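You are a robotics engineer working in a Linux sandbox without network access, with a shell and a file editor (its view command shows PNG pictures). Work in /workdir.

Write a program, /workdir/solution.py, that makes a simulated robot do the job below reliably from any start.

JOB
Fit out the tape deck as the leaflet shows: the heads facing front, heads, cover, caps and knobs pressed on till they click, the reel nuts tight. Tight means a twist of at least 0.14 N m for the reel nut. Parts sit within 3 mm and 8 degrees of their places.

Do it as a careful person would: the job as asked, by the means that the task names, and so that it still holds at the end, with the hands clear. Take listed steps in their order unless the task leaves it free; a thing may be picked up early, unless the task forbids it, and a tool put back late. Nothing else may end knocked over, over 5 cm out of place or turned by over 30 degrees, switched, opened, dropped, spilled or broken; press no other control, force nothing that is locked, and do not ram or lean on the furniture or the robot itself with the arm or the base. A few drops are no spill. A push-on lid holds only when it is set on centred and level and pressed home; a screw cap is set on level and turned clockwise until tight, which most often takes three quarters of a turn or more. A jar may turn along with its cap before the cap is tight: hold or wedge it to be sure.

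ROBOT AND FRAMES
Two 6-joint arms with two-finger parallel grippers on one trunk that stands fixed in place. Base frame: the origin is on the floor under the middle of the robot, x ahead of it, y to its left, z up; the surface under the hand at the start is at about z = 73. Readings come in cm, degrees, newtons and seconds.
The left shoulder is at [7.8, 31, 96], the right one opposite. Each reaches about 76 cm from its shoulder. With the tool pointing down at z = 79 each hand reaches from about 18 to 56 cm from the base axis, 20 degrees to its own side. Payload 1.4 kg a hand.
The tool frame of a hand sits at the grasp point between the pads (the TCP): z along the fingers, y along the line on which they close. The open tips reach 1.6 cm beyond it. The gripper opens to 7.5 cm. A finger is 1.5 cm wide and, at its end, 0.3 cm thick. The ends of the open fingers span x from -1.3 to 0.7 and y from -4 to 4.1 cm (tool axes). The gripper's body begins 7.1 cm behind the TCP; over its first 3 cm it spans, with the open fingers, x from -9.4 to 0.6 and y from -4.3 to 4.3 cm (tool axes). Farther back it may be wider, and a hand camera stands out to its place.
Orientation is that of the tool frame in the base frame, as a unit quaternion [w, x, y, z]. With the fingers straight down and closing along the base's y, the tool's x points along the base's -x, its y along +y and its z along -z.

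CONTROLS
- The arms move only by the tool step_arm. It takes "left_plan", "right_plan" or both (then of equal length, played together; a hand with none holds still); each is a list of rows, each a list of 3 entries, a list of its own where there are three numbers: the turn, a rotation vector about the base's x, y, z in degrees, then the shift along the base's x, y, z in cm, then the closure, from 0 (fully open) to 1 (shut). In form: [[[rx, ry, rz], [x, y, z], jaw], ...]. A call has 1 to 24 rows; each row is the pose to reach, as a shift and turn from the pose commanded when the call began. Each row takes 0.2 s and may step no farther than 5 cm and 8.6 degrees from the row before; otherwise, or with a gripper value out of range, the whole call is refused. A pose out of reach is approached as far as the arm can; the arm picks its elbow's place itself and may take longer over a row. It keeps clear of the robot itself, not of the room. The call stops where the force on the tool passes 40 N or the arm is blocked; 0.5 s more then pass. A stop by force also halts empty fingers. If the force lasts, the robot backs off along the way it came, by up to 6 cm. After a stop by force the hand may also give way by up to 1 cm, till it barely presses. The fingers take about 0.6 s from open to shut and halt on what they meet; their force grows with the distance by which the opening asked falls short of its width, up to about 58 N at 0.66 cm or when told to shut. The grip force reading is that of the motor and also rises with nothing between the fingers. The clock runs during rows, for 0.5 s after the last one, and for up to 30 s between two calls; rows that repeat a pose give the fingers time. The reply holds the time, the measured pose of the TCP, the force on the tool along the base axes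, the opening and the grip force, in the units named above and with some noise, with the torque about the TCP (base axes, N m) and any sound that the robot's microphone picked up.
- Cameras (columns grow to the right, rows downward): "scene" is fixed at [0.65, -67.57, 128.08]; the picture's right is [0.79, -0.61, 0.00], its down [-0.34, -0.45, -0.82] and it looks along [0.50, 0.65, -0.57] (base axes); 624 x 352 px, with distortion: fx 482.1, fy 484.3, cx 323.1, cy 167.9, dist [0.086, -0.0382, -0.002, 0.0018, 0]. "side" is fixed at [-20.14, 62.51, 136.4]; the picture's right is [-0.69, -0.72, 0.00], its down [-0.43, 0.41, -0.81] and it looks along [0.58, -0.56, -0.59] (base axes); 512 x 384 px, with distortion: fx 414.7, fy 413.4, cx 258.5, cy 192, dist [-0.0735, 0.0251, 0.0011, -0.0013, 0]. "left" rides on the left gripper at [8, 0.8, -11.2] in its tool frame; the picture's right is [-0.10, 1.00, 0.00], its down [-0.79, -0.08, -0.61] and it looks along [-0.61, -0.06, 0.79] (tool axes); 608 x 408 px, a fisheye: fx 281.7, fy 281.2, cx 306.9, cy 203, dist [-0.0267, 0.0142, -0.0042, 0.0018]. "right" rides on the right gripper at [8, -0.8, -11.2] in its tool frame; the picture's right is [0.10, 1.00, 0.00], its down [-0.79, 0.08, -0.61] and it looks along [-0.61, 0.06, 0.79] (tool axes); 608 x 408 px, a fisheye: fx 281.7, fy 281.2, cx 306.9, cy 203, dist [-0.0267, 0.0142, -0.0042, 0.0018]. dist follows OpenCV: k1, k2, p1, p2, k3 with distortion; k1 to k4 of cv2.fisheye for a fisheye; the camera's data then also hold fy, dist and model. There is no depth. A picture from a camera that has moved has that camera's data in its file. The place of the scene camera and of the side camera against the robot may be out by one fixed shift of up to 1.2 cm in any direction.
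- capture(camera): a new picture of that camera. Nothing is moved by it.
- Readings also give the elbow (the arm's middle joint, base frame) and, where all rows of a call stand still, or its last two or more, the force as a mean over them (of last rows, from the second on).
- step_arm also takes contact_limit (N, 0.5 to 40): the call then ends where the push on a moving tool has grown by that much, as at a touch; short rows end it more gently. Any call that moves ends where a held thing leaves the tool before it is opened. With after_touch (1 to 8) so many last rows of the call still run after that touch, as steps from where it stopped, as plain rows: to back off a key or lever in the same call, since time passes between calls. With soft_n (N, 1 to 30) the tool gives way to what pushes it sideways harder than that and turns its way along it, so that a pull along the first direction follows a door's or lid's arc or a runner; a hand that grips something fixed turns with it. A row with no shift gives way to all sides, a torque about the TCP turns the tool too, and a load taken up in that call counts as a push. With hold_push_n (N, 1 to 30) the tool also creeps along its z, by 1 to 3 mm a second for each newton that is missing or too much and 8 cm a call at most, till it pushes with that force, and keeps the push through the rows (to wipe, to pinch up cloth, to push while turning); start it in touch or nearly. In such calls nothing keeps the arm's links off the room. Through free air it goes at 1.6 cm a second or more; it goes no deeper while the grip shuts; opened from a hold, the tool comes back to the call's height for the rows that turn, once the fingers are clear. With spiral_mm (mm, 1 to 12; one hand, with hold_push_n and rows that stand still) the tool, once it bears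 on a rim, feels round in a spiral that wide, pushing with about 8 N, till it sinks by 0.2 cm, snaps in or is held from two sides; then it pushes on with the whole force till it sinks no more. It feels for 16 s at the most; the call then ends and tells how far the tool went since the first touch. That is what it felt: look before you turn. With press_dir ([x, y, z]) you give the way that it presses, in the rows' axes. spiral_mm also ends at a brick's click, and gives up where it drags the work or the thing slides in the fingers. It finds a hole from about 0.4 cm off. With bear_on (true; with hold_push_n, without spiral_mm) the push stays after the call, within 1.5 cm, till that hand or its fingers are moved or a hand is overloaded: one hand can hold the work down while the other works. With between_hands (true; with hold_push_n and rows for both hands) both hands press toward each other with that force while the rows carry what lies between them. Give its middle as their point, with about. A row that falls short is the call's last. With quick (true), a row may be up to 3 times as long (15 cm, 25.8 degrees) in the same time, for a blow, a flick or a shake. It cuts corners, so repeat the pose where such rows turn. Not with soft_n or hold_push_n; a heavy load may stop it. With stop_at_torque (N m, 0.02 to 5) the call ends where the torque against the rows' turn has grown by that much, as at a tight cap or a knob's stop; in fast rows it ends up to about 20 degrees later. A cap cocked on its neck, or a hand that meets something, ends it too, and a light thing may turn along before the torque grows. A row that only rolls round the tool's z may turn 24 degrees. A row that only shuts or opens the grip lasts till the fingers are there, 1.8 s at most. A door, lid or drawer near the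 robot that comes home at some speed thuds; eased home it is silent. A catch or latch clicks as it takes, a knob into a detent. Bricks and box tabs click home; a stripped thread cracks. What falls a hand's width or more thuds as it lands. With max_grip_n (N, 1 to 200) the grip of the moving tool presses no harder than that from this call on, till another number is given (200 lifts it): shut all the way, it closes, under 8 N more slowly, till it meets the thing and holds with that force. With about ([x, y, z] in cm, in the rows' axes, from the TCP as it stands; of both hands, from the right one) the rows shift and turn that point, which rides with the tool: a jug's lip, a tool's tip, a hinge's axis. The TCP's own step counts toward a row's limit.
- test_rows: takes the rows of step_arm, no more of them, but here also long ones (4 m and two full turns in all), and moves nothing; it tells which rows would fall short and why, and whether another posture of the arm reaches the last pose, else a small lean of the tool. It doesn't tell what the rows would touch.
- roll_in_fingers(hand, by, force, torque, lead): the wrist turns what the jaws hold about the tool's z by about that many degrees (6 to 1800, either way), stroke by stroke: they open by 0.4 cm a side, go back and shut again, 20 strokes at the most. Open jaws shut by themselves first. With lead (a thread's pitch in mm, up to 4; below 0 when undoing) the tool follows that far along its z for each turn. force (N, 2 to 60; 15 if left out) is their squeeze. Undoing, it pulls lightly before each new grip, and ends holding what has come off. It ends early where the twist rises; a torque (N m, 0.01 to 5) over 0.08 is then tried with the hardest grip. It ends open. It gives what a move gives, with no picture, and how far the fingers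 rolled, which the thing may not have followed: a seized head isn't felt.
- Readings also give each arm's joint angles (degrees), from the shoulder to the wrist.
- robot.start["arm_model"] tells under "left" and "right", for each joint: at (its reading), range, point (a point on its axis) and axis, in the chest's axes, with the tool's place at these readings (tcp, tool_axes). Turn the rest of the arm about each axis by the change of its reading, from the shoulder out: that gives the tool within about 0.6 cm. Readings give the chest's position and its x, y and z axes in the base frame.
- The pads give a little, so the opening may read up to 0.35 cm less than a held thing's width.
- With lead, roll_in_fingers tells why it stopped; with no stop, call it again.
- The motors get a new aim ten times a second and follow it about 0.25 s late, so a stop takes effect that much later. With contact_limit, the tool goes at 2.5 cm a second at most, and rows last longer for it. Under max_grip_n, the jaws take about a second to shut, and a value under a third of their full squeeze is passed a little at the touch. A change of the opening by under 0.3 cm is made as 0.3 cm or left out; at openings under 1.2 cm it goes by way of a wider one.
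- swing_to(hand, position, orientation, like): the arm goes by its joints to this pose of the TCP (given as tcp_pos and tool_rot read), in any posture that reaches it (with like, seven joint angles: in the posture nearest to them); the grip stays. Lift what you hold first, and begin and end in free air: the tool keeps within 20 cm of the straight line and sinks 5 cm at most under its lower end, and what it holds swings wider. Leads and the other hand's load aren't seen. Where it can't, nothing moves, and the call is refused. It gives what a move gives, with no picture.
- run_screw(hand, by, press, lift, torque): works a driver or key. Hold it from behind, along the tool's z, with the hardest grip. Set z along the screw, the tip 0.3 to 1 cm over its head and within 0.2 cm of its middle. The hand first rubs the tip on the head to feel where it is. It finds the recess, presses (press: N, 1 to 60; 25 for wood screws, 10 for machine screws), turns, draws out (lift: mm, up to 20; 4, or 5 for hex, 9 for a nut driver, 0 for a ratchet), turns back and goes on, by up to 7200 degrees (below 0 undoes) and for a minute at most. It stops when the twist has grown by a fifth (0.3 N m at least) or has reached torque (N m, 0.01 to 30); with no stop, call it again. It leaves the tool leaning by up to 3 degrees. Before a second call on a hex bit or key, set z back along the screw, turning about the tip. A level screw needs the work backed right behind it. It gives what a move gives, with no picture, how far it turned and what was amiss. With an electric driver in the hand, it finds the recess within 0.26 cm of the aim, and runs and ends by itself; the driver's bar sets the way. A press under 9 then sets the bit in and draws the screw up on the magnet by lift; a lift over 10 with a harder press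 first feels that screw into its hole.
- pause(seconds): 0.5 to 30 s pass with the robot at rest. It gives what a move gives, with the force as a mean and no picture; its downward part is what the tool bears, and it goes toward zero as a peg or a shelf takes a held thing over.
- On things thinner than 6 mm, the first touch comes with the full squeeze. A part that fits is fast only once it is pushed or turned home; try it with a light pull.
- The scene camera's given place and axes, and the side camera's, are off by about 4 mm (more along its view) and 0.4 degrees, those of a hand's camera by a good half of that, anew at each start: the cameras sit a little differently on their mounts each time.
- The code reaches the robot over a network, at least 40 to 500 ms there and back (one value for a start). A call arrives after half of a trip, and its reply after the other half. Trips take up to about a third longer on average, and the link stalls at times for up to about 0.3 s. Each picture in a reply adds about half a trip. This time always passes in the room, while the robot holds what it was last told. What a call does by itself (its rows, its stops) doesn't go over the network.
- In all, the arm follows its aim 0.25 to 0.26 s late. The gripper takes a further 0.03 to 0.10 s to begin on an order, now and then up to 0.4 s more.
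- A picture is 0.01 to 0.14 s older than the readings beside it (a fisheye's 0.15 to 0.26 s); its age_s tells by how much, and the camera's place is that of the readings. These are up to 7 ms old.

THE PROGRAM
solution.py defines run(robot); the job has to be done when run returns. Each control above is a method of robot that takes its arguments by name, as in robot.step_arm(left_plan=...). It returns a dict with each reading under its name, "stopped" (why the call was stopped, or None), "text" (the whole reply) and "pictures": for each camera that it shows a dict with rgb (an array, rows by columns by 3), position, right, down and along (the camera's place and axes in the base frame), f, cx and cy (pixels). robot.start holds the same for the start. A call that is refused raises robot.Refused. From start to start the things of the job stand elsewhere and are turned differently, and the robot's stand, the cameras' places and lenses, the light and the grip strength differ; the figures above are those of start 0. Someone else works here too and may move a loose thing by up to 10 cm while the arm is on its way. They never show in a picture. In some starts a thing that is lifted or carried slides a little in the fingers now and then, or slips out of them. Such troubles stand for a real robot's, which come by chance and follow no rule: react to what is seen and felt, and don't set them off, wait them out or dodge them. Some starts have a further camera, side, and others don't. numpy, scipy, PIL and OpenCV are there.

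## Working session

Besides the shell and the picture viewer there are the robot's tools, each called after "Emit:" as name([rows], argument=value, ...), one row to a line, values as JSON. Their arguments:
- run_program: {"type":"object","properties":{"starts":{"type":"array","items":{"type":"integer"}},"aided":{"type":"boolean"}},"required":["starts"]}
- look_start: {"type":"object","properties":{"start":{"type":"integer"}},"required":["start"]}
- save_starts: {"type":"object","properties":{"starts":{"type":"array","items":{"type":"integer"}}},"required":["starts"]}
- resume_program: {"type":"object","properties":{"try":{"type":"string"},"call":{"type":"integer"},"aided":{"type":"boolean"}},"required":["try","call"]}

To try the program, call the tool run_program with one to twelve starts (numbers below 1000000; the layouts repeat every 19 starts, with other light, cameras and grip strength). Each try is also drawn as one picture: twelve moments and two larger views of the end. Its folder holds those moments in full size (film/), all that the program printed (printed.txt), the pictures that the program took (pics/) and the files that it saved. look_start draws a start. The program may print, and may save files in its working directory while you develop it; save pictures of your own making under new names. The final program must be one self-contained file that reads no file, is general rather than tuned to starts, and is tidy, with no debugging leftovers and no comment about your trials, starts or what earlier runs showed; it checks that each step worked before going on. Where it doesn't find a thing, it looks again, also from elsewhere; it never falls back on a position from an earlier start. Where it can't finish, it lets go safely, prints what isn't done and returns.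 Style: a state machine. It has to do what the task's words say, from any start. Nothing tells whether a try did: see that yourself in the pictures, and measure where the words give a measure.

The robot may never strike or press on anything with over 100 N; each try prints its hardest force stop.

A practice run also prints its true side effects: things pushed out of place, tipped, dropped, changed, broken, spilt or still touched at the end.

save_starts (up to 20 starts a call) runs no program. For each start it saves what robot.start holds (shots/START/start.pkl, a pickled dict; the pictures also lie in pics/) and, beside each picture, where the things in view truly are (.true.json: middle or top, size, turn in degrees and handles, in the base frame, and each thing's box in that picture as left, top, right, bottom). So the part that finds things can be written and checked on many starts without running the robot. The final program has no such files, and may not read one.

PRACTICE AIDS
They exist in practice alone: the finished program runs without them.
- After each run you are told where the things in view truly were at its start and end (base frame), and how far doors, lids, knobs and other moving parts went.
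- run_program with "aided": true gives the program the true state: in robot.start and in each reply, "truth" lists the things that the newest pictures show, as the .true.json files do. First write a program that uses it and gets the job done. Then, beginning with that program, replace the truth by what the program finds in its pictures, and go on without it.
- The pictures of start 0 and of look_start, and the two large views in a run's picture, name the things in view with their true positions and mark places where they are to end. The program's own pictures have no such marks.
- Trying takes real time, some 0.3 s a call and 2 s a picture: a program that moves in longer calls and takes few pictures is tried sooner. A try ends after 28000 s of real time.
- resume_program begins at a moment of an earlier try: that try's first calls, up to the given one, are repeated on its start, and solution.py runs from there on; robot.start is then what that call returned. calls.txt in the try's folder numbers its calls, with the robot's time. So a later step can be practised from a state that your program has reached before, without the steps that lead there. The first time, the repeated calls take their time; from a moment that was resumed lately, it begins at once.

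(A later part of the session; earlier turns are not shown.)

Emit:
run_program(starts=[2014,2016,2019,2021,2022,2023,2025,2026,2029,2030,2031,2032])

```text
start 2014: the program ran to its end; ended at 1129 s after 660 calls; force stops 0; side effects: none; picture: runs/020_start2014/film.png
truly, at the start (base frame, cm): tape deck middle [44.4, 7.7, 78.7], turned -90.0 degrees; reel table middle [54.4, 31.2, 74.7], turned -90.0 degrees; full tape reel middle [52.4, 43.2, 77.7], turned -90.0 degrees; reel table middle [45.9, -20.8, 74.7], turned 85.0 degrees; empty tape reel middle [52.4, -27.8, 77.7], turned -90.0 degrees; guide roller middle [47.4, 35.3, 74.7], turned 56.0 degrees; guide roller middle [27.7, -22.9, 74.2], turned -114.0 degrees; pinch roller middle [53.2, -15.5, 74.7], turned 0.0 degrees; capstan sleeve middle [38.7, -16.6, 75.0], turned 85.0 degrees; reel nut middle [46.9, 30.5, 74.7], turned -90.0 degrees; reel nut middle [46.9, -15.1, 74.7], turned -90.0 degrees; roller cap middle [39.9, 35.7, 74.7], turned -90.0 degrees; roller cap middle [33.7, -14.5, 74.7], turned -90.0 degrees; roller cap middle [33.7, -20.3, 74.7], turned -90.0 degrees; control knob middle [39.9, 41.5, 74.7], turned -90.0 degrees; control knob middle [39.9, 47.3, 74.7], turned -90.0 degrees
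truly, at the end (base frame, cm): tape deck middle [44.4, 7.7, 78.7], turned -90.0 degrees; reel table middle [49.4, 16.1, 80.0], turned 178.0 degrees; full tape reel middle [49.4, 16.3, 81.4], turned -138.0 degrees; reel table middle [49.4, -0.8, 80.0], turned 154.0 degrees; empty tape reel middle [49.4, -0.8, 81.4], turned -57.0 degrees; guide roller middle [39.9, 21.7, 80.1], turned 142.0 degrees; guide roller middle [39.9, -6.5, 80.1], turned -157.0 degrees; pinch roller middle [37.2, -1.7, 80.1], turned 0.0 degrees; capstan sleeve middle [39.7, -1.7, 80.4], turned 101.0 degrees; reel nut middle [49.4, 16.2, 82.9], turned -105.0 degrees; reel nut middle [49.4, -0.8, 82.9], turned -82.0 degrees; roller cap middle [39.9, 21.7, 81.7], turned -104.0 degrees; roller cap middle [37.2, -1.7, 81.7], turned -61.0 degrees; roller cap middle [39.9, -6.5, 81.7], turned -75.0 degrees; control knob middle [34.2, 12.7, 80.2], turned -120.0 degrees; control knob middle [34.2, 17.2, 80.2], turned -134.0 degrees
The tape deck is fitted out.
real 2361 cpu 146 calls 660

start 2016: the program ran to its end; ended at 1055 s after 610 calls; force stops 0; side effects: none; picture: runs/020_start2016/film.png
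truly, at the start (base frame, cm): tape deck middle [44.4, 7.7, 78.7], turned -90.0 degrees; reel table middle [54.0, 32.0, 74.7], turned -156.0 degrees; full tape reel middle [52.4, 43.2, 77.7], turned -90.0 degrees; reel table middle [57.4, -19.3, 74.7], turned 85.0 degrees; empty tape reel middle [52.4, -27.8, 77.7], turned -90.0 degrees; guide roller middle [27.4, 33.6, 73.8], turned -35.0 degrees; guide roller middle [39.9, -14.5, 74.7], turned -90.0 degrees; pinch roller middle [36.6, -25.2, 74.7], turned 24.0 degrees; capstan sleeve middle [44.9, -22.5, 75.0], turned -52.0 degrees; reel nut middle [47.3, 31.8, 74.7], turned 13.0 degrees; reel nut middle [46.9, -15.1, 74.7], turned -90.0 degrees; roller cap middle [38.1, 37.0, 74.7], turned -124.0 degrees; roller cap middle [34.2, -13.4, 74.7], turned 46.0 degrees; roller cap middle [33.7, -20.3, 74.7], turned -90.0 degrees; control knob middle [39.9, 41.5, 74.7], turned -90.0 degrees; control knob middle [39.9, 47.3, 74.7], turned -90.0 degrees
truly, at the end (base frame, cm): tape deck middle [44.4, 7.7, 78.7], turned -90.0 degrees; reel table middle [49.4, 16.2, 80.0], turned -110.0 degrees; full tape reel middle [49.4, 16.2, 81.4], turned -136.0 degrees; reel table middle [49.4, -0.8, 80.0], turned 53.0 degrees; empty tape reel middle [49.4, -0.9, 81.4], turned -67.0 degrees; guide roller middle [39.9, 21.7, 80.1], turned -50.0 degrees; guide roller middle [39.9, -6.5, 80.1], turned -74.0 degrees; pinch roller middle [37.2, -1.7, 80.1], turned 24.0 degrees; capstan sleeve middle [39.8, -1.7, 80.4], turned -157.0 degrees; reel nut middle [49.4, 16.2, 82.9], turned 13.0 degrees; reel nut middle [49.4, -0.8, 82.9], turned -76.0 degrees; roller cap middle [39.9, 21.7, 81.7], turned -153.0 degrees; roller cap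 middle [37.2, -1.7, 81.7], turned 78.0 degrees; roller cap middle [39.9, -6.5, 81.7], turned -75.0 degrees; control knob middle [34.2, 12.7, 80.2], turned -120.0 degrees; control knob middle [34.2, 17.2, 80.2], turned -151.0 degrees
The tape deck is fitted out.
real 2231 cpu 131 calls 610

start 2019: the program ran to its end; ended at 1004 s after 622 calls; force stops 0; side effects: none; picture: runs/020_start2019/film.png
truly, at the start (base frame, cm): tape deck middle [54.4, -2.3, 78.7], turned -90.0 degrees; reel table middle [64.4, 21.2, 74.7], turned -90.0 degrees; full tape reel middle [62.4, 33.2, 77.7], turned -90.0 degrees; reel table middle [64.7, -28.2, 74.7], turned 72.0 degrees; empty tape reel middle [62.4, -37.8, 77.7], turned -90.0 degrees; guide roller middle [37.3, 14.0, 73.8], turned 27.0 degrees; guide roller middle [37.7, -23.7, 73.8], turned -14.0 degrees; pinch roller middle [38.1, -37.0, 74.4], turned -103.0 degrees; capstan sleeve middle [55.5, -34.1, 75.0], turned -51.0 degrees; reel nut middle [56.9, 20.5, 74.7], turned -90.0 degrees; reel nut middle [56.9, -25.1, 74.7], turned -90.0 degrees; roller cap middle [49.9, 25.7, 74.7], turned -90.0 degrees; roller cap middle [42.1, -23.5, 74.7], turned -33.0 degrees; roller cap middle [43.7, -30.3, 74.7], turned -90.0 degrees; control knob middle [49.9, 31.5, 74.7], turned -90.0 degrees; control knob middle [49.9, 37.3, 74.7], turned -90.0 degrees
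truly, at the end (base frame, cm): tape deck middle [54.4, -2.3, 78.7], turned -90.0 degrees; reel table middle [59.4, 6.2, 80.0], turned -120.0 degrees; full tape reel middle [59.4, 6.3, 81.4], turned -146.0 degrees; reel table middle [59.4, -10.7, 80.0], turned 107.0 degrees; empty tape reel middle [59.4, -10.8, 81.4], turned -54.0 degrees; guide roller middle [49.9, 11.7, 80.1], turned -173.0 degrees; guide roller middle [49.9, -16.5, 80.1], turned 1.0 degrees; pinch roller middle [47.2, -11.7, 80.1], turned 30.0 degrees; capstan sleeve middle [49.8, -11.7, 80.4], turned -21.0 degrees; reel nut middle [61.8, 3.3, 82.8], turned -67.0 degrees; reel nut middle [56.9, -25.1, 74.7], turned -90.0 degrees; roller cap middle [49.9, 11.7, 81.7], turned -105.0 degrees; roller cap middle [47.2, -11.7, 81.7], turned -18.0 degrees; roller cap middle [49.9, -16.5, 81.7], turned -75.0 degrees; control knob middle [44.2, 2.7, 80.2], turned -105.0 degrees; control knob middle [44.2, 7.2, 80.2], turned -138.0 degrees
Not done: left reel nut, right reel nut. The last trouble: the left reel nut was not found.
real 1627 cpu 108 calls 622

start 2021: the program ran to its end; ended at 1402 s after 732 calls; force stops 0; side effects: none; picture: runs/020_start2021/film.png
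truly, at the start (base frame, cm): tape deck middle [54.4, -7.3, 78.7], turned -90.0 degrees; reel table middle [63.4, 19.5, 74.7], turned -10.0 degrees; full tape reel middle [62.4, 28.2, 77.7], turned -90.0 degrees; reel table middle [66.1, -33.5, 74.7], turned -43.0 degrees; empty tape reel middle [62.4, -42.8, 77.7], turned -90.0 degrees; guide roller middle [36.6, 29.3, 74.1], turned 91.0 degrees; guide roller middle [49.9, -29.5, 74.7], turned -90.0 degrees; pinch roller middle [42.1, -40.8, 74.7], turned 93.0 degrees; capstan sleeve middle [46.4, -43.2, 75.0], turned 152.0 degrees; reel nut middle [56.9, 15.5, 74.7], turned -90.0 degrees; reel nut middle [56.9, -30.1, 74.7], turned -90.0 degrees; roller cap middle [47.9, 22.2, 74.7], turned 54.0 degrees; roller cap middle [43.7, -29.5, 74.7], turned -90.0 degrees; roller cap middle [43.7, -35.3, 74.7], turned -90.0 degrees; control knob middle [49.9, 26.5, 74.7], turned -90.0 degrees; control knob middle [48.8, 33.6, 74.7], turned 145.0 degrees
truly, at the end (base frame, cm): tape deck middle [54.4, -7.3, 78.7], turned -90.0 degrees; reel table middle [59.4, 1.2, 80.0], turned -44.0 degrees; full tape reel middle [59.4, 1.3, 81.4], turned -144.0 degrees; reel table middle [59.4, -15.7, 80.0], turned -9.0 degrees; empty tape reel middle [59.4, -15.8, 81.4], turned -66.0 degrees; guide roller middle [49.9, 6.7, 80.1], turned 112.0 degrees; guide roller middle [50.0, -21.5, 80.1], turned -93.0 degrees; pinch roller middle [47.2, -16.7, 80.1], turned 123.0 degrees; capstan sleeve middle [49.8, -16.7, 80.4], turned 171.0 degrees; reel nut middle [59.4, 1.2, 82.9], turned -104.0 degrees; reel nut middle [59.4, -15.8, 82.9], turned -75.0 degrees; roller cap middle [49.9, 6.7, 81.7], turned 40.0 degrees; roller cap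 middle [47.2, -16.7, 81.7], turned -76.0 degrees; roller cap middle [49.9, -21.5, 81.7], turned -62.0 degrees; control knob middle [44.2, -2.3, 80.2], turned -135.0 degrees; control knob middle [44.2, 6.7, 80.2], turned 116.0 degrees
The tape deck is fitted out.
real 2676 cpu 129 calls 732

start 2022: the program ran to its end; ended at 786 s after 486 calls; force stops 0; side effects: none; picture: runs/020_start2022/film.png
truly, at the start (base frame, cm): tape deck middle [38.9, 6.6, 78.7], turned 1.0 degrees; reel table middle [51.1, 28.6, 74.7], turned -130.0 degrees; full tape reel middle [47.4, 43.2, 77.7], turned -90.0 degrees; reel table middle [49.4, -15.8, 74.7], turned -90.0 degrees; empty tape reel middle [47.4, -27.8, 77.7], turned -90.0 degrees; guide roller middle [40.4, 49.7, 74.7], turned -15.0 degrees; guide roller middle [33.0, -13.6, 74.7], turned -129.0 degrees; pinch roller middle [39.3, -27.4, 74.7], turned -84.0 degrees; capstan sleeve middle [43.6, -21.6, 75.0], turned -174.0 degrees; reel nut middle [41.0, 29.0, 74.7], turned 17.0 degrees; reel nut middle [41.9, -15.1, 74.7], turned -90.0 degrees; roller cap middle [34.9, 35.7, 74.7], turned -90.0 degrees; roller cap middle [28.7, -14.5, 74.7], turned -90.0 degrees; roller cap middle [27.6, -19.5, 74.7], turned 71.0 degrees; control knob middle [34.9, 41.5, 74.7], turned -90.0 degrees; control knob middle [34.9, 47.3, 74.7], turned -90.0 degrees
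truly, at the end (base frame, cm): tape deck middle [38.9, 6.6, 78.7], turned 1.0 degrees; reel table middle [51.1, 28.6, 74.7], turned -130.0 degrees; full tape reel middle [47.4, 43.2, 77.7], turned -90.0 degrees; reel table middle [49.4, -15.8, 74.7], turned -90.0 degrees; empty tape reel middle [47.4, -27.8, 77.7], turned -90.0 degrees; guide roller middle [53.2, 2.4, 80.1], turned -9.0 degrees; guide roller middle [25.0, 1.8, 80.1], turned -98.0 degrees; pinch roller middle [48.5, -0.4, 80.1], turned -23.0 degrees; capstan sleeve middle [48.4, 2.2, 80.4], turned -142.0 degrees; reel nut middle [41.0, 29.0, 74.7], turned 17.0 degrees; reel nut middle [41.9, -15.1, 74.7], turned -90.0 degrees; roller cap middle [53.2, 2.4, 81.7], turned 153.0 degrees; roller cap middle [48.5, -0.4, 81.7], turned -75.0 degrees; roller cap middle [25.0, 1.8, 81.7], turned 109.0 degrees; control knob middle [29.6, -3.8, 80.2], turned -179.0 degrees; control knob middle [34.1, -3.7, 80.2], turned -165.0 degrees
Not done: knob 3, left reel table, right reel table, full reel, empty reel, left reel nut, right reel nut. The last trouble: no way was found to take the knob.
real 1384 cpu 110 calls 486

start 2023: the program ran to its end; ended at 1401 s after 684 calls; force stops 0; side effects: none; picture: runs/020_start2023/film.png
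truly, at the start (base frame, cm): tape deck middle [54.4, -7.3, 78.7], turned -90.0 degrees; reel table middle [64.4, 16.2, 74.7], turned -90.0 degrees; full tape reel middle [62.4, 28.2, 77.7], turned -90.0 degrees; reel table middle [64.5, -32.0, 74.7], turned -62.0 degrees; empty tape reel middle [62.4, -42.8, 77.7], turned -90.0 degrees; guide roller middle [37.7, 27.6, 74.2], turned 115.0 degrees; guide roller middle [37.6, -4.3, 73.8], turned -149.0 degrees; pinch roller middle [54.4, -35.5, 74.7], turned -125.0 degrees; capstan sleeve middle [39.6, -40.8, 75.0], turned 16.0 degrees; reel nut middle [56.9, 15.5, 74.7], turned -90.0 degrees; reel nut middle [56.9, -30.1, 74.7], turned -90.0 degrees; roller cap middle [48.5, 20.2, 74.7], turned 35.0 degrees; roller cap middle [43.7, -29.5, 74.7], turned -90.0 degrees; roller cap middle [43.7, -35.3, 74.7], turned -90.0 degrees; control knob middle [49.9, 26.5, 74.7], turned -90.0 degrees; control knob middle [49.9, 32.3, 74.7], turned -90.0 degrees
truly, at the end (base frame, cm): tape deck middle [54.4, -7.3, 78.7], turned -90.0 degrees; reel table middle [59.5, 1.2, 80.0], turned -111.0 degrees; full tape reel middle [59.5, 1.3, 81.4], turned -139.0 degrees; reel table middle [59.4, -15.7, 80.0], turned -33.0 degrees; empty tape reel middle [59.4, -15.8, 81.4], turned -45.0 degrees; guide roller middle [49.9, 6.8, 80.1], turned -22.0 degrees; guide roller middle [49.9, -21.5, 80.1], turned -145.0 degrees; pinch roller middle [47.2, -16.7, 80.1], turned -93.0 degrees; capstan sleeve middle [49.8, -16.7, 80.4], turned 37.0 degrees; reel nut middle [59.4, 1.2, 82.9], turned -96.0 degrees; reel nut middle [59.4, -15.8, 82.9], turned -74.0 degrees; roller cap middle [49.9, 6.7, 81.7], turned 21.0 degrees; roller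 cap middle [47.2, -16.7, 81.7], turned -75.0 degrees; roller cap middle [49.9, -21.5, 81.7], turned -59.0 degrees; control knob middle [44.2, -2.3, 80.2], turned -136.0 degrees; control knob middle [44.2, 2.2, 80.2], turned -120.0 degrees
The tape deck is fitted out.
real 2738 cpu 198 calls 684

start 2025: the program ran to its end; ended at 1095 s after 611 calls; force stops 0; side effects: none; picture: runs/020_start2025/film.png
truly, at the start (base frame, cm): tape deck middle [49.4, 12.7, 78.7], turned -90.0 degrees; reel table middle [59.4, 36.2, 74.7], turned -90.0 degrees; full tape reel middle [57.4, 48.2, 77.7], turned -90.0 degrees; reel table middle [59.4, -10.8, 74.7], turned -90.0 degrees; empty tape reel middle [57.4, -22.8, 77.7], turned -90.0 degrees; guide roller middle [49.6, 46.3, 74.7], turned 174.0 degrees; guide roller middle [33.0, -2.4, 74.3], turned -148.0 degrees; pinch roller middle [49.6, -18.2, 74.7], turned -176.0 degrees; capstan sleeve middle [35.4, -19.2, 75.0], turned 119.0 degrees; reel nut middle [50.2, 34.4, 74.7], turned -61.0 degrees; reel nut middle [50.6, -11.9, 74.7], turned -97.0 degrees; roller cap middle [44.9, 40.7, 74.7], turned -90.0 degrees; roller cap middle [38.7, -9.5, 74.7], turned -90.0 degrees; roller cap middle [39.6, -16.3, 74.7], turned 38.0 degrees; control knob middle [44.9, 46.5, 74.7], turned -90.0 degrees; control knob middle [45.8, 51.7, 74.7], turned -59.0 degrees
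truly, at the end (base frame, cm): tape deck middle [49.4, 12.7, 78.7], turned -90.0 degrees; reel table middle [54.4, 21.2, 80.0], turned -107.0 degrees; full tape reel middle [54.4, 21.2, 81.4], turned -133.0 degrees; reel table middle [54.4, 4.3, 80.0], turned -108.0 degrees; empty tape reel middle [54.4, 4.2, 81.4], turned -70.0 degrees; guide roller middle [44.9, 26.7, 80.1], turned 98.0 degrees; guide roller middle [44.9, -1.5, 80.1], turned 141.0 degrees; pinch roller middle [42.2, 3.3, 80.1], turned -118.0 degrees; capstan sleeve middle [44.8, 3.3, 80.4], turned 164.0 degrees; reel nut middle [54.4, 21.2, 82.9], turned -61.0 degrees; reel nut middle [54.4, 4.2, 82.9], turned -95.0 degrees; roller cap middle [44.9, 26.7, 81.7], turned -105.0 degrees; roller cap middle [42.2, 3.3, 81.7], turned -91.0 degrees; roller cap middle [44.9, -1.5, 81.7], turned 54.0 degrees; control knob middle [39.2, 17.7, 80.2], turned -120.0 degrees; control knob middle [39.2, 22.2, 80.2], turned -104.0 degrees
The tape deck is fitted out.
real 2282 cpu 86 calls 611

start 2026: the program ran to its end; ended at 850 s after 509 calls; force stops 0; side effects: none; picture: runs/020_start2026/film.png
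truly, at the start (base frame, cm): tape deck middle [38.8, 0.5, 78.7], turned 176.0 degrees; reel table middle [51.2, 22.1, 74.7], turned 112.0 degrees; full tape reel middle [47.4, 38.2, 77.7], turned -90.0 degrees; reel table middle [50.8, -23.9, 74.7], turned -74.0 degrees; empty tape reel middle [47.4, -32.8, 77.7], turned -90.0 degrees; guide roller middle [27.8, 48.6, 73.8], turned 92.0 degrees; guide roller middle [39.7, -43.1, 73.8], turned -99.0 degrees; pinch roller middle [36.6, -24.7, 74.7], turned 102.0 degrees; capstan sleeve middle [26.5, -33.9, 75.0], turned -85.0 degrees; reel nut middle [41.9, 25.5, 74.7], turned -90.0 degrees; reel nut middle [41.9, -20.1, 74.7], turned -90.0 degrees; roller cap middle [34.9, 30.7, 74.7], turned -90.0 degrees; roller cap middle [28.7, -19.5, 74.7], turned -90.0 degrees; roller cap middle [27.6, -26.6, 74.7], turned 151.0 degrees; control knob middle [34.9, 36.5, 74.7], turned -90.0 degrees; control knob middle [33.8, 43.7, 74.7], turned 53.0 degrees
truly, at the end (base frame, cm): tape deck middle [39.1, 0.7, 78.7], turned 176.0 degrees; reel table middle [30.3, -3.7, 80.0], turned 75.0 degrees; full tape reel middle [47.2, -4.9, 81.4], turned -166.0 degrees; reel table middle [47.3, -4.8, 80.0], turned -123.0 degrees; empty tape reel middle [47.5, -32.6, 77.7], turned -90.0 degrees; guide roller middle [25.3, 6.2, 80.1], turned -70.0 degrees; guide roller middle [53.3, 4.3, 80.1], turned -134.0 degrees; pinch roller middle [30.2, 8.5, 80.1], turned 144.0 degrees; capstan sleeve middle [30.0, 6.0, 80.4], turned -133.0 degrees; reel nut middle [43.1, 25.7, 74.7], turned -112.0 degrees; reel nut middle [42.1, -19.9, 74.7], turned -90.0 degrees; roller cap middle [30.2, 8.5, 81.7], turned -154.0 degrees; roller cap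 middle [53.4, 4.3, 81.7], turned -65.0 degrees; roller cap middle [25.2, 6.2, 81.7], turned -168.0 degrees; control knob middle [53.8, 10.0, 80.2], turned 162.0 degrees; control knob middle [49.3, 10.3, 80.2], turned -10.0 degrees
Not done: full reel, empty reel, left reel nut, right reel nut. The last trouble: the left arm has no clear way.
real 1525 cpu 239 calls 509

start 2029: the program ran to its end; ended at 676 s after 340 calls; force stops 0; side effects: none; picture: runs/020_start2029/film.png
truly, at the start (base frame, cm): tape deck middle [54.4, 12.7, 78.7], turned -90.0 degrees; reel table middle [64.4, 36.2, 74.7], turned -90.0 degrees; full tape reel middle [62.4, 48.2, 77.7], turned -90.0 degrees; reel table middle [63.6, -11.4, 74.7], turned 78.0 degrees; empty tape reel middle [62.4, -22.8, 77.7], turned -90.0 degrees; guide roller middle [36.8, 46.3, 73.8], turned 100.0 degrees; guide roller middle [37.1, -8.3, 73.8], turned -174.0 degrees; pinch roller middle [46.5, -20.2, 74.7], turned 166.0 degrees; capstan sleeve middle [53.0, -22.1, 75.0], turned -138.0 degrees; reel nut middle [56.9, 35.5, 74.7], turned -90.0 degrees; reel nut middle [56.9, -10.1, 74.7], turned -90.0 degrees; roller cap middle [49.9, 40.7, 74.7], turned -90.0 degrees; roller cap middle [43.7, -9.5, 74.7], turned -90.0 degrees; roller cap middle [43.7, -15.3, 74.7], turned -90.0 degrees; control knob middle [49.9, 46.5, 74.7], turned -90.0 degrees; control knob middle [49.9, 52.3, 74.7], turned -90.0 degrees
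truly, at the end (base frame, cm): tape deck middle [54.4, 12.7, 78.7], turned -90.0 degrees; reel table middle [64.4, 36.2, 74.7], turned -90.0 degrees; full tape reel middle [62.4, 48.2, 77.7], turned -90.0 degrees; reel table middle [63.6, -11.4, 74.7], turned 78.0 degrees; empty tape reel middle [62.4, -22.8, 77.7], turned -90.0 degrees; guide roller middle [49.9, 26.7, 80.1], turned 85.0 degrees; guide roller middle [49.8, -1.5, 80.1], turned -147.0 degrees; pinch roller middle [47.1, 3.3, 80.1], turned 166.0 degrees; capstan sleeve middle [49.7, 3.3, 80.4], turned -142.0 degrees; reel nut middle [56.9, 35.5, 74.7], turned -90.0 degrees; reel nut middle [56.9, -10.1, 74.7], turned -90.0 degrees; roller cap middle [49.9, 26.7, 81.7], turned -106.0 degrees; roller cap middle [47.2, 3.3, 81.7], turned -91.0 degrees; roller cap middle [49.9, -1.5, 81.7], turned -75.0 degrees; control knob middle [49.9, 46.5, 74.7], turned -90.0 degrees; control knob middle [49.9, 52.3, 74.7], turned -90.0 degrees
Not done: head cover, knob 1, knob 2, knob 3, left reel table, right reel table, full reel, empty reel, left reel nut, right reel nut. The last trouble: no way was found to take the cover.
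real 1138 cpu 138 calls 340

start 2030: the program ran to its end; ended at 1151 s after 666 calls; force stops 0; side effects: none; picture: runs/020_start2030/film.png
truly, at the start (base frame, cm): tape deck middle [54.4, -2.3, 78.7], turned -90.0 degrees; reel table middle [64.4, 21.2, 74.7], turned -90.0 degrees; full tape reel middle [62.4, 33.2, 77.7], turned -90.0 degrees; reel table middle [66.7, -27.4, 74.7], turned -75.0 degrees; empty tape reel middle [62.4, -37.8, 77.7], turned -90.0 degrees; guide roller middle [36.6, 32.3, 73.8], turned 89.0 degrees; guide roller middle [39.1, -47.6, 73.8], turned -176.0 degrees; pinch roller middle [38.2, -32.9, 74.4], turned 47.0 degrees; capstan sleeve middle [49.3, -25.4, 75.0], turned -104.0 degrees; reel nut middle [56.9, 20.5, 74.7], turned -90.0 degrees; reel nut middle [56.9, -25.1, 74.7], turned -90.0 degrees; roller cap middle [51.7, 23.8, 74.7], turned 100.0 degrees; roller cap middle [43.7, -24.5, 74.7], turned -90.0 degrees; roller cap middle [44.2, -31.9, 74.7], turned -178.0 degrees; control knob middle [51.1, 31.0, 74.7], turned -170.0 degrees; control knob middle [49.9, 37.3, 74.7], turned -90.0 degrees
truly, at the end (base frame, cm): tape deck middle [54.4, -2.3, 78.7], turned -90.0 degrees; reel table middle [59.4, 6.2, 80.0], turned -120.0 degrees; full tape reel middle [59.3, 6.3, 81.4], turned -147.0 degrees; reel table middle [59.4, -10.7, 80.0], turned -55.0 degrees; empty tape reel middle [59.4, -10.8, 81.4], turned -55.0 degrees; guide roller middle [49.9, 11.7, 80.1], turned 59.0 degrees; guide roller middle [49.9, -16.5, 80.1], turned -97.0 degrees; pinch roller middle [47.2, -11.7, 80.1], turned -180.0 degrees; capstan sleeve middle [49.7, -11.7, 80.4], turned -95.0 degrees; reel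 nut middle [59.4, 6.2, 82.9], turned -105.0 degrees; reel nut middle [59.4, -10.8, 82.9], turned -67.0 degrees; roller cap middle [49.9, 11.7, 81.7], turned 86.0 degrees; roller cap middle [47.2, -11.7, 81.7], turned -75.0 degrees; roller cap middle [49.9, -16.5, 81.7], turned -163.0 degrees; control knob middle [44.2, 2.7, 80.2], turned 175.0 degrees; control knob middle [44.2, 7.2, 80.2], turned -120.0 degrees
The tape deck is fitted out.
real 2341 cpu 129 calls 666

start 2031: the program ran to its end; ended at 1312 s after 747 calls; force stops 0; side effects: none; picture: runs/020_start2031/film.png
truly, at the start (base frame, cm): tape deck middle [59.4, 2.7, 78.7], turned -90.0 degrees; reel table middle [70.2, 28.6, 74.7], turned 179.0 degrees; full tape reel middle [67.4, 38.2, 77.7], turned -90.0 degrees; reel table middle [69.4, -20.8, 74.7], turned -90.0 degrees; empty tape reel middle [67.4, -32.8, 77.7], turned -90.0 degrees; guide roller middle [43.0, 43.0, 74.3], turned -156.0 degrees; guide roller middle [41.6, -27.8, 73.8], turned 172.0 degrees; pinch roller middle [49.3, -31.1, 74.7], turned 58.0 degrees; capstan sleeve middle [44.6, -21.1, 75.0], turned -30.0 degrees; reel nut middle [61.9, 25.5, 74.7], turned -90.0 degrees; reel nut middle [60.0, -22.0, 74.7], turned 61.0 degrees; roller cap middle [54.9, 30.7, 74.7], turned -90.0 degrees; roller cap middle [48.7, -19.5, 74.7], turned -90.0 degrees; roller cap middle [48.7, -25.3, 74.7], turned -90.0 degrees; control knob middle [54.9, 36.5, 74.7], turned -90.0 degrees; control knob middle [54.9, 42.3, 74.7], turned -90.0 degrees
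truly, at the end (base frame, cm): tape deck middle [59.4, 2.7, 78.7], turned -90.0 degrees; reel table middle [64.4, 11.2, 80.0], turned 163.0 degrees; full tape reel middle [64.4, 11.2, 81.4], turned -150.0 degrees; reel table middle [64.4, -5.7, 80.0], turned -72.0 degrees; empty tape reel middle [64.4, -5.8, 81.4], turned -36.0 degrees; guide roller middle [54.9, 16.7, 80.1], turned -67.0 degrees; guide roller middle [54.9, -11.5, 80.1], turned -143.0 degrees; pinch roller middle [52.2, -6.7, 80.1], turned 73.0 degrees; capstan sleeve middle [54.8, -6.7, 80.4], turned -59.0 degrees; reel nut middle [64.4, 11.2, 82.9], turned -105.0 degrees; reel nut middle [64.4, -5.8, 82.9], turned 59.0 degrees; roller cap middle [54.9, 16.7, 81.7], turned -105.0 degrees; roller cap middle [52.2, -6.7, 81.7], turned -75.0 degrees; roller cap middle [54.9, -11.5, 81.7], turned -74.0 degrees; control knob middle [49.2, 7.7, 80.2], turned -120.0 degrees; control knob middle [49.2, 16.7, 80.2], turned -120.0 degrees
The tape deck is fitted out.
real 2486 cpu 84 calls 747

start 2032: the program ran to its end; ended at 1439 s after 716 calls; force stops 0; side effects: none; picture: runs/020_start2032/film.png
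truly, at the start (base frame, cm): tape deck middle [49.4, 12.7, 78.7], turned -90.0 degrees; reel table middle [59.4, 36.2, 74.7], turned -90.0 degrees; full tape reel middle [57.4, 48.2, 77.7], turned -90.0 degrees; reel table middle [59.8, -12.9, 74.7], turned 26.0 degrees; empty tape reel middle [57.4, -22.8, 77.7], turned -90.0 degrees; guide roller middle [32.0, 52.6, 74.1], turned 95.0 degrees; guide roller middle [31.7, -30.0, 73.8], turned -128.0 degrees; pinch roller middle [57.7, -31.3, 74.3], turned -108.0 degrees; capstan sleeve middle [52.6, -31.3, 74.1], turned 59.0 degrees; reel nut middle [53.5, 35.9, 74.7], turned 1.0 degrees; reel nut middle [52.4, -11.3, 74.7], turned 166.0 degrees; roller cap middle [44.9, 40.7, 74.7], turned -90.0 degrees; roller cap middle [38.7, -9.5, 74.7], turned -90.0 degrees; roller cap middle [38.7, -15.3, 74.7], turned -90.0 degrees; control knob middle [44.9, 46.5, 74.7], turned -90.0 degrees; control knob middle [44.9, 52.3, 74.7], turned -90.0 degrees
truly, at the end (base frame, cm): tape deck middle [49.4, 12.7, 78.7], turned -90.0 degrees; reel table middle [54.4, 21.1, 80.0], turned -107.0 degrees; full tape reel middle [54.4, 21.2, 81.4], turned -134.0 degrees; reel table middle [54.4, 4.2, 80.0], turned -7.0 degrees; empty tape reel middle [54.4, 4.1, 81.4], turned -76.0 degrees; guide roller middle [44.9, 26.7, 80.1], turned 83.0 degrees; guide roller middle [44.9, -1.5, 80.1], turned 157.0 degrees; pinch roller middle [42.2, 3.3, 80.1], turned -2.0 degrees; capstan sleeve middle [44.8, 3.3, 80.4], turned 28.0 degrees; reel nut middle [54.4, 21.2, 82.9], turned -14.0 degrees; reel nut middle [54.4, 4.2, 82.9], turned 168.0 degrees; roller cap middle [44.9, 26.7, 81.7], turned -166.0 degrees; roller cap middle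 [42.2, 3.3, 81.7], turned -91.0 degrees; roller cap middle [44.9, -1.5, 81.7], turned -90.0 degrees; control knob middle [39.2, 17.7, 80.2], turned -136.0 degrees; control knob middle [39.2, 26.7, 80.2], turned -120.0 degrees
The tape deck is fitted out.
real 2585 cpu 132 calls 716
```

```bash
cd /workdir; cat dev/lg.sh; for s in 2014 2016 2019 2021 2022 2023 2025 2026 2029 2030 2031 2032; do echo "== $s"; grep -E "TROUBLE|GONE" runs/020_start$s/log.txt | cut -c1-150 | head -14; done; ls runs/020_start2014 runs/020_start2014/film
```

```text
#!/bin/bash
# lg.sh run [from] [to] : compact log
awk -v a=${2:-0} -v b=${3:-99999} '$1>=a && $1<=b' /workdir/runs/$1/log.txt | grep -v -E " swing [a-z]+ [0-9] True None| look [a-z]+ True|== (CHOOSE|PLAN|PRESS|RELEASE|CHECK|ENTER)" | sed 's/  */ /g' | cut -c1-${W:-230}
== 2014
 279    GONE cover [40.1 -7.9 1.6]
== 2016
 370 !! TROUBLE Trouble('the fingers did not get hold of the reel table')
 462 !! TROUBLE Slipped('the reel nut slipped out of the fingers')
== 2019
 161 !! TROUBLE Slipped('the guide roller slipped out of the fingers')
 178 !! TROUBLE Trouble('the fingers did not get hold of the guide roller')
 510 !! TROUBLE Trouble('the reel nut has not stayed in its place')
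 621 !! TROUBLE Hopeless('the left reel nut was not found')
== 2021
 223    GONE guide roller [-36.6 -17.8 .27]
 241 !! TROUBLE Trouble('the fingers did not get hold of the guide roller')
== 2022
 356 !! TROUBLE Trouble('the knob has turned in the fingers')
 416 !! TROUBLE Trouble('the knob has not stayed in its place')
 421 !! TROUBLE Trouble('no way was found to take the knob')
 426 !! TROUBLE Trouble('no way was found to take the knob')
 435 !! TROUBLE Trouble('no way was found to take the knob')
 444 !! TROUBLE Trouble('no way was found to take the knob')
 449 !! TROUBLE Trouble('no way was found to take the knob')
 458 !! TROUBLE Trouble('no way was found to take the knob')
 467 !! TROUBLE Trouble('no way was found to take the knob')
 476 !! TROUBLE Trouble('no way was found to take the knob')
 485 !! TROUBLE Trouble('no way was found to take the knob')
== 2023
  38    GONE erase head [-25.0 -10.3 1.0]
 171 !! TROUBLE Trouble('the capstan sleeve has turned in the fingers')
== 2025
== 2026
 429 !! TROUBLE Trouble('the fingers did not get hold of the reel')
 448 !! TROUBLE Trouble('the fingers did not get hold of the reel')
 466 !! TROUBLE Trouble('the fingers did not get hold of the reel')
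 495 !! TROUBLE Trouble('the left arm was stopped on its way')
 498 !! TROUBLE Trouble('the left arm was stopped on its way')
 500 !! TROUBLE Trouble('the left arm has no clear way')
 502 !! TROUBLE Trouble('the left arm has no clear way')
 504 !! TROUBLE Trouble('the left arm has no clear way')
 506 !! TROUBLE Trouble('the left arm has no clear way')
 508 !! TROUBLE Trouble('the left arm has no clear way')
== 2029
 272 !! TROUBLE Slipped('the cover slipped out of the fingers')
 287 !! TROUBLE Trouble('the fingers did not get hold of the cover')
 292 !! TROUBLE Trouble('no way was found to take the cover')
 297 !! TROUBLE Trouble('no way was found to take the cover')
 306 !! TROUBLE Trouble('no way was found to take the cover')
 311 !! TROUBLE Trouble('no way was found to take the cover')
 316 !! TROUBLE Trouble('no way was found to take the cover')
 325 !! TROUBLE Trouble('no way was found to take the cover')
 334 !! TROUBLE Trouble('no way was found to take the cover')
 339 !! TROUBLE Trouble('no way was found to take the cover')
== 2030
 221    GONE guide roller [45.2 -15.3 -.10]
 587 !! TROUBLE Slipped('the reel nut slipped out of the fingers')
== 2031
== 2032
 164 !! TROUBLE Trouble('the fingers did not get hold of the pinch roller')
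 272    GONE cap [-28.0 -4.5 .77]
 309 !! TROUBLE Trouble('the cap has turned in the fingers')
runs/020_start2014:
calls.pkl
calls.txt
film
film.png
log.txt
pics
printed.txt
solution.py
source.py
states.pkl

runs/020_start2014/film:
00_0s.png
01_33s.png
02_91s.png
03_142s.png
04_201s.png
05_282s.png
06_352s.png
07_482s.png
08_669s.png
09_874s.png
10_975s.png
11_1129s.png
```

View /workdir/runs/020_start2014/film.png

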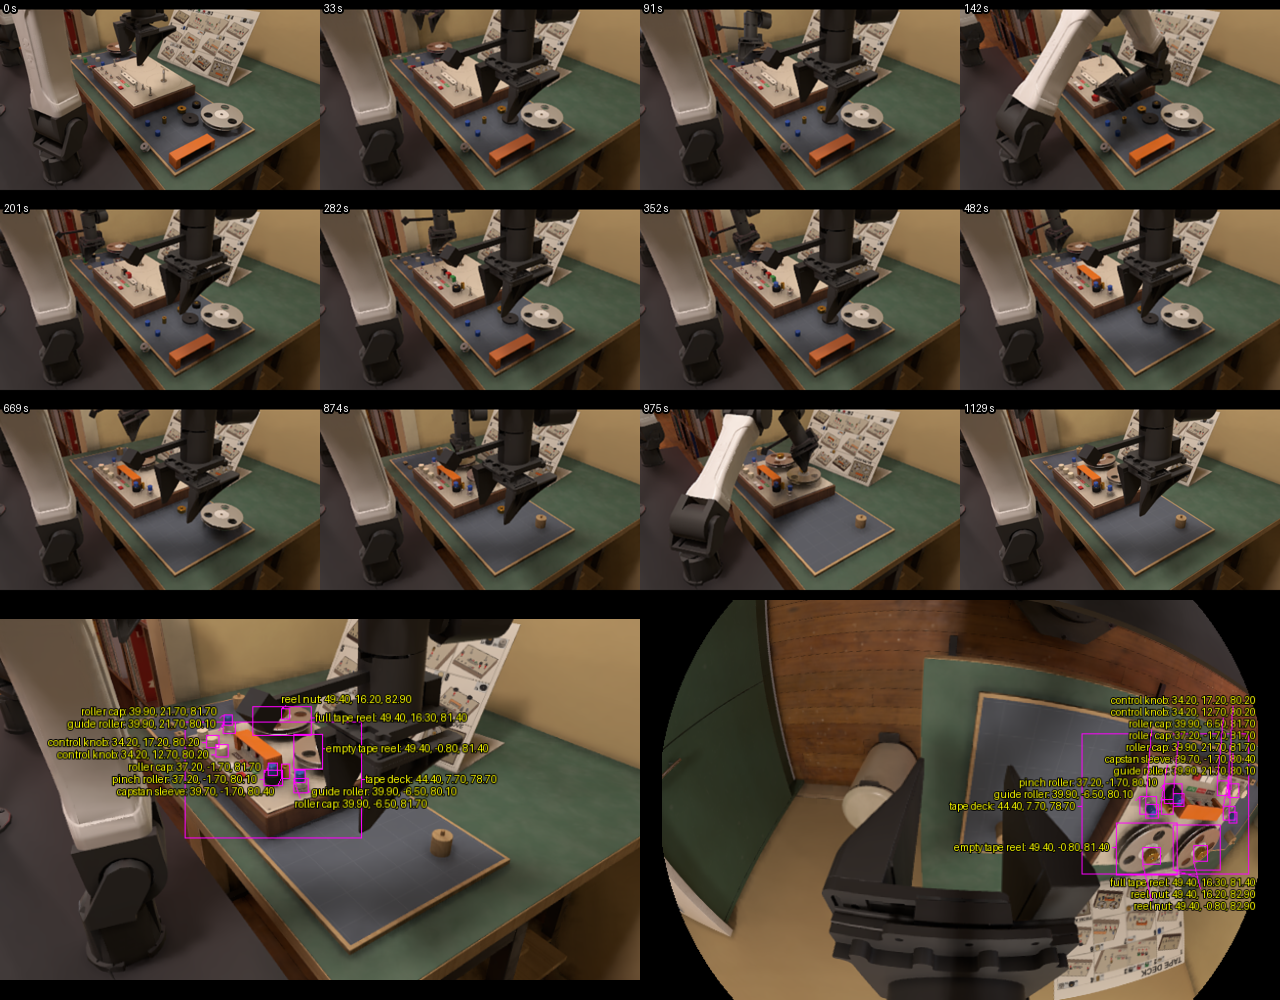

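```bash
cd /workdir; W=190 dev/lg.sh 020_start2022 300 430 | head -150
```

```text
 300 track [.01 .00 -.02] [.00 .00 -.01] 1.33
 302 down [.04 .05 .03] [-.20 -2.1 1.4] None
 303 shut 3.15 3.18 [-.02 .10 -.07]
 304 grip [.01 -.01 -.01] 0.33 [.61]
 307 grip [.02 -.01 -.00] 0.26 [.54]
 309 hover [-.00 -.09 2.1] [-.07 -.25 -.21]
 310 hover [-.14 .02 1.9] [.04 -.14 -.09]
 311 hover [.13 .03 2.1] [.17 .31 -.15]
 312 hover [.04 -.02 2.1] [.17 .18 .07]
 313 peck [-.06 .05 1.3] 1.80 [4.2 -4.1 .77] 
 314 lowered [-.07 .07 .29] [2.0 -1.4 1.3] 
 315 press 14 [-.13 -.08 -.18] [-.29 -.15 .03] [-1.8 2.3 15.3] None
 316 press 22 [-.16 -.08 -.39] [-.41 -.38 .01] [1.1 -2.7 19.2] snap None
 320 height [-.01 -.00 -.02] [-.09 -.06 .00] 1.17
 320 plan knob 2.70 ((left 2.18 h120 t10 c0.0 [-40. -4.] h46 t10 c0.0 ))
 320 == PICK knob 1 t 470.80
 323 track [.04 -.10 -.00] [.00 .00 .00] 1.38
 325 down [.08 .03 .11] [.01 -.23 2.2] None
 326 shut 2.07 2.18 [.06 .01 .10]
 327 pitched 0.32 0.00 [.05 .00 -.01]
 327 grip [.03 .00 .00] -0.03 [.18]
 330 pitched 0.30 0.00 [-.04 .00 .01]
 330 grip [-.00 -.00 -.01] 0.03 [.12]
 332 hover [-.03 .09 1.4] [-.18 -.05 .04]
 333 hover [-.06 .01 1.4] [-.07 -.08 -.06]
 334 peck [-.00 .00 .94] 1.10 [2.5 .34 13.9] 
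 335 rubbed [.02 .03 .93] 1.10 [-4.5 -3.0 10.6] 
 336 held True [.20 -.30 .03] [-.23 -.30 -.00] [.27]
 338 pitched 0.38 0.00 [-.04 .00 .01]
 338 grip [.00 .00 .02] -0.02 [.23]
 340 hover [-.02 .04 1.7] [.07 .11 .01]
 341 peck [-.09 .09 .47] 1.10 [-.39 -1.0 1.9] 
 342 lowered [-.02 .12 .03] [.11 .27 2.8] 
 343 press 14 [-.13 .15 -.25] [-.67 .17 .13] [1.6 -.35 13.4] snap None
 347 height [.00 .00 -.08] [.20 -.10 .00] 0.72
 347 plan knob 2.90 ((left 2.18 h105 t-0 c0.0 [-34. -4.] h31 t-0 c0.1 ))
 347 == PICK knob 2 t 509.00
 349 track [-.00 -.05 .00] [.00 .00 .00] 1.43
 351 down [.00 -.09 .04] [1.5 -2.4 2.2] None
 352 shut 2.07 2.18 [.07 .07 .05]
 353 pitched 0.30 -42.00 [.00 .00 .00]
 353 grip [-.53 .00 -.21] -41.93 [.30]
 356 pitched 0.34 0.00 [.00 .00 .00]
 356 grip [.00 -.00 -.00] 0.02 [.21]
 356 !! TROUBLE Trouble('the knob has turned in the fingers')
 356 == RECOVER knob 2 t 524.30
 359 pitched 0.44 0.00 [.04 .00 .10]
 359 grip [.01 -.00 .13] -0.02 [.27]
 364 track [.44 -.50 .00] [.00 .00 .00] 1.43
 364 plan knob 2.90 ((left 2.18 h120 t-0 c0.0 [-33. -5.] h31 t-0 c0.1 ))
 364 == PICK knob 2 t 535.70
 366 track [.01 .04 -.01] [.00 .00 .00] 1.34
 369 down [-.11 .21 -.00] [.51 -.72 1.8] None
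 372 shut 2.07 2.18 [-.04 .22 .01]
 373 pitched 0.30 0.00 [-.05 .00 .00]
 373 grip [-.04 -.00 -.00] -0.01 [.17]
 376 pitched 0.30 0.00 [.00 .00 .00]
 376 grip [-.00 -.00 -.01] -0.03 [.12]
 378 hover [.08 -.08 1.5] [.05 -.12 -.00]
 379 hover [-.04 .05 1.3] [.01 .04 -.11]
 380 peck [.09 -.07 1.0] 1.10 [.64 .49 11.7] 
 381 rubbed [.04 -.10 1.0] 1.10 [-3.3 -3.1 8.5] 
 382 held True [.12 -.29 .01] [.37 -.24 .00] [.38]
 384 grip [.00 -.00 .02] 0.09 [.36]
 386 hover [-.01 .06 1.6] [-.13 .14 -.17]
 387 peck [.05 -.03 .44] 1.10 [-2.5 -1.7 .89] 
 388 lowered [-.00 -.03 .11] [-3.8 -2.4 2.4] 
 389 press 14 [-.07 .02 -.15] [-.25 -.05 -.17] [2.7 -.53 13.9] snap None
 393 height [-.00 .01 -.08] [.12 -.06 .00] 1.04
 393 plan knob 3.20 ((left 2.18 h120 t-10 c0.0 [-38. -13.] h31 t-10 c0.1 ))
 393 == PICK knob 3 t 572.50
 395 track [.04 -.03 .00] [.00 .00 .00] 1.27
 397 down [.07 .05 -.04] [-.29 -.62 1.8] None
 398 shut 2.07 2.18 [.13 .04 -.09]
 399 pitched 0.30 0.00 [.00 .00 .00]
 399 grip [-.00 -.00 -.00] -0.03 [.16]
 402 pitched 0.30 0.00 [-.13 .00 .99]
 402 grip [-.01 .00 1.00] 0.03 [.12]
 404 hover [-.05 -.04 1.6] [-.13 -.04 .08]
 405 peck [.06 -.06 .31] 1.10 [.30 .29 1.2] 
 406 lowered [.08 -.05 -.07] [1.7 1.2 3.0] 
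 407 press 14 [.11 -.05 -.24] [-.07 .07 .17] [-2.1 -1.3 13.5] None
 408 press 22 [.03 -.07 -.35] [-.07 .07 .17] [2.0 .81 21.3] None
 409 press 30 [-.06 .12 -.53] [-.30 .59 .16] [2.4 1.7 24.8] None
 414 height [.00 -.00 .16] [.02 -.01 .00] 0.00
 416 height [-.00 .00 -.05] [-.03 .06 .00] 0.21
 416 !! TROUBLE Trouble('the knob has not stayed in its place')
 416 == RECOVER knob 3 t 605.60
 417 == FIND knob 3 t 607.40
 421 found ((knob [12.5 -15.6 6.0] 1.01 88))
 421 doubtful ()
 421 plan knob inf ()
 421 !! TROUBLE Trouble('no way was found to take the knob')
 421 == RECOVER knob 3 t 614.60
 422 == FIND knob 3 t 619.50
 426 found ((knob [12.6 -15.6 6.0] 1.02 90))
 426 doubtful ()
 426 plan knob inf ()
 426 !! TROUBLE Trouble('no way was found to take the knob')
 426 == RECOVER knob 3 t 626.60
 427 == FIND knob 3 t 632.60
```

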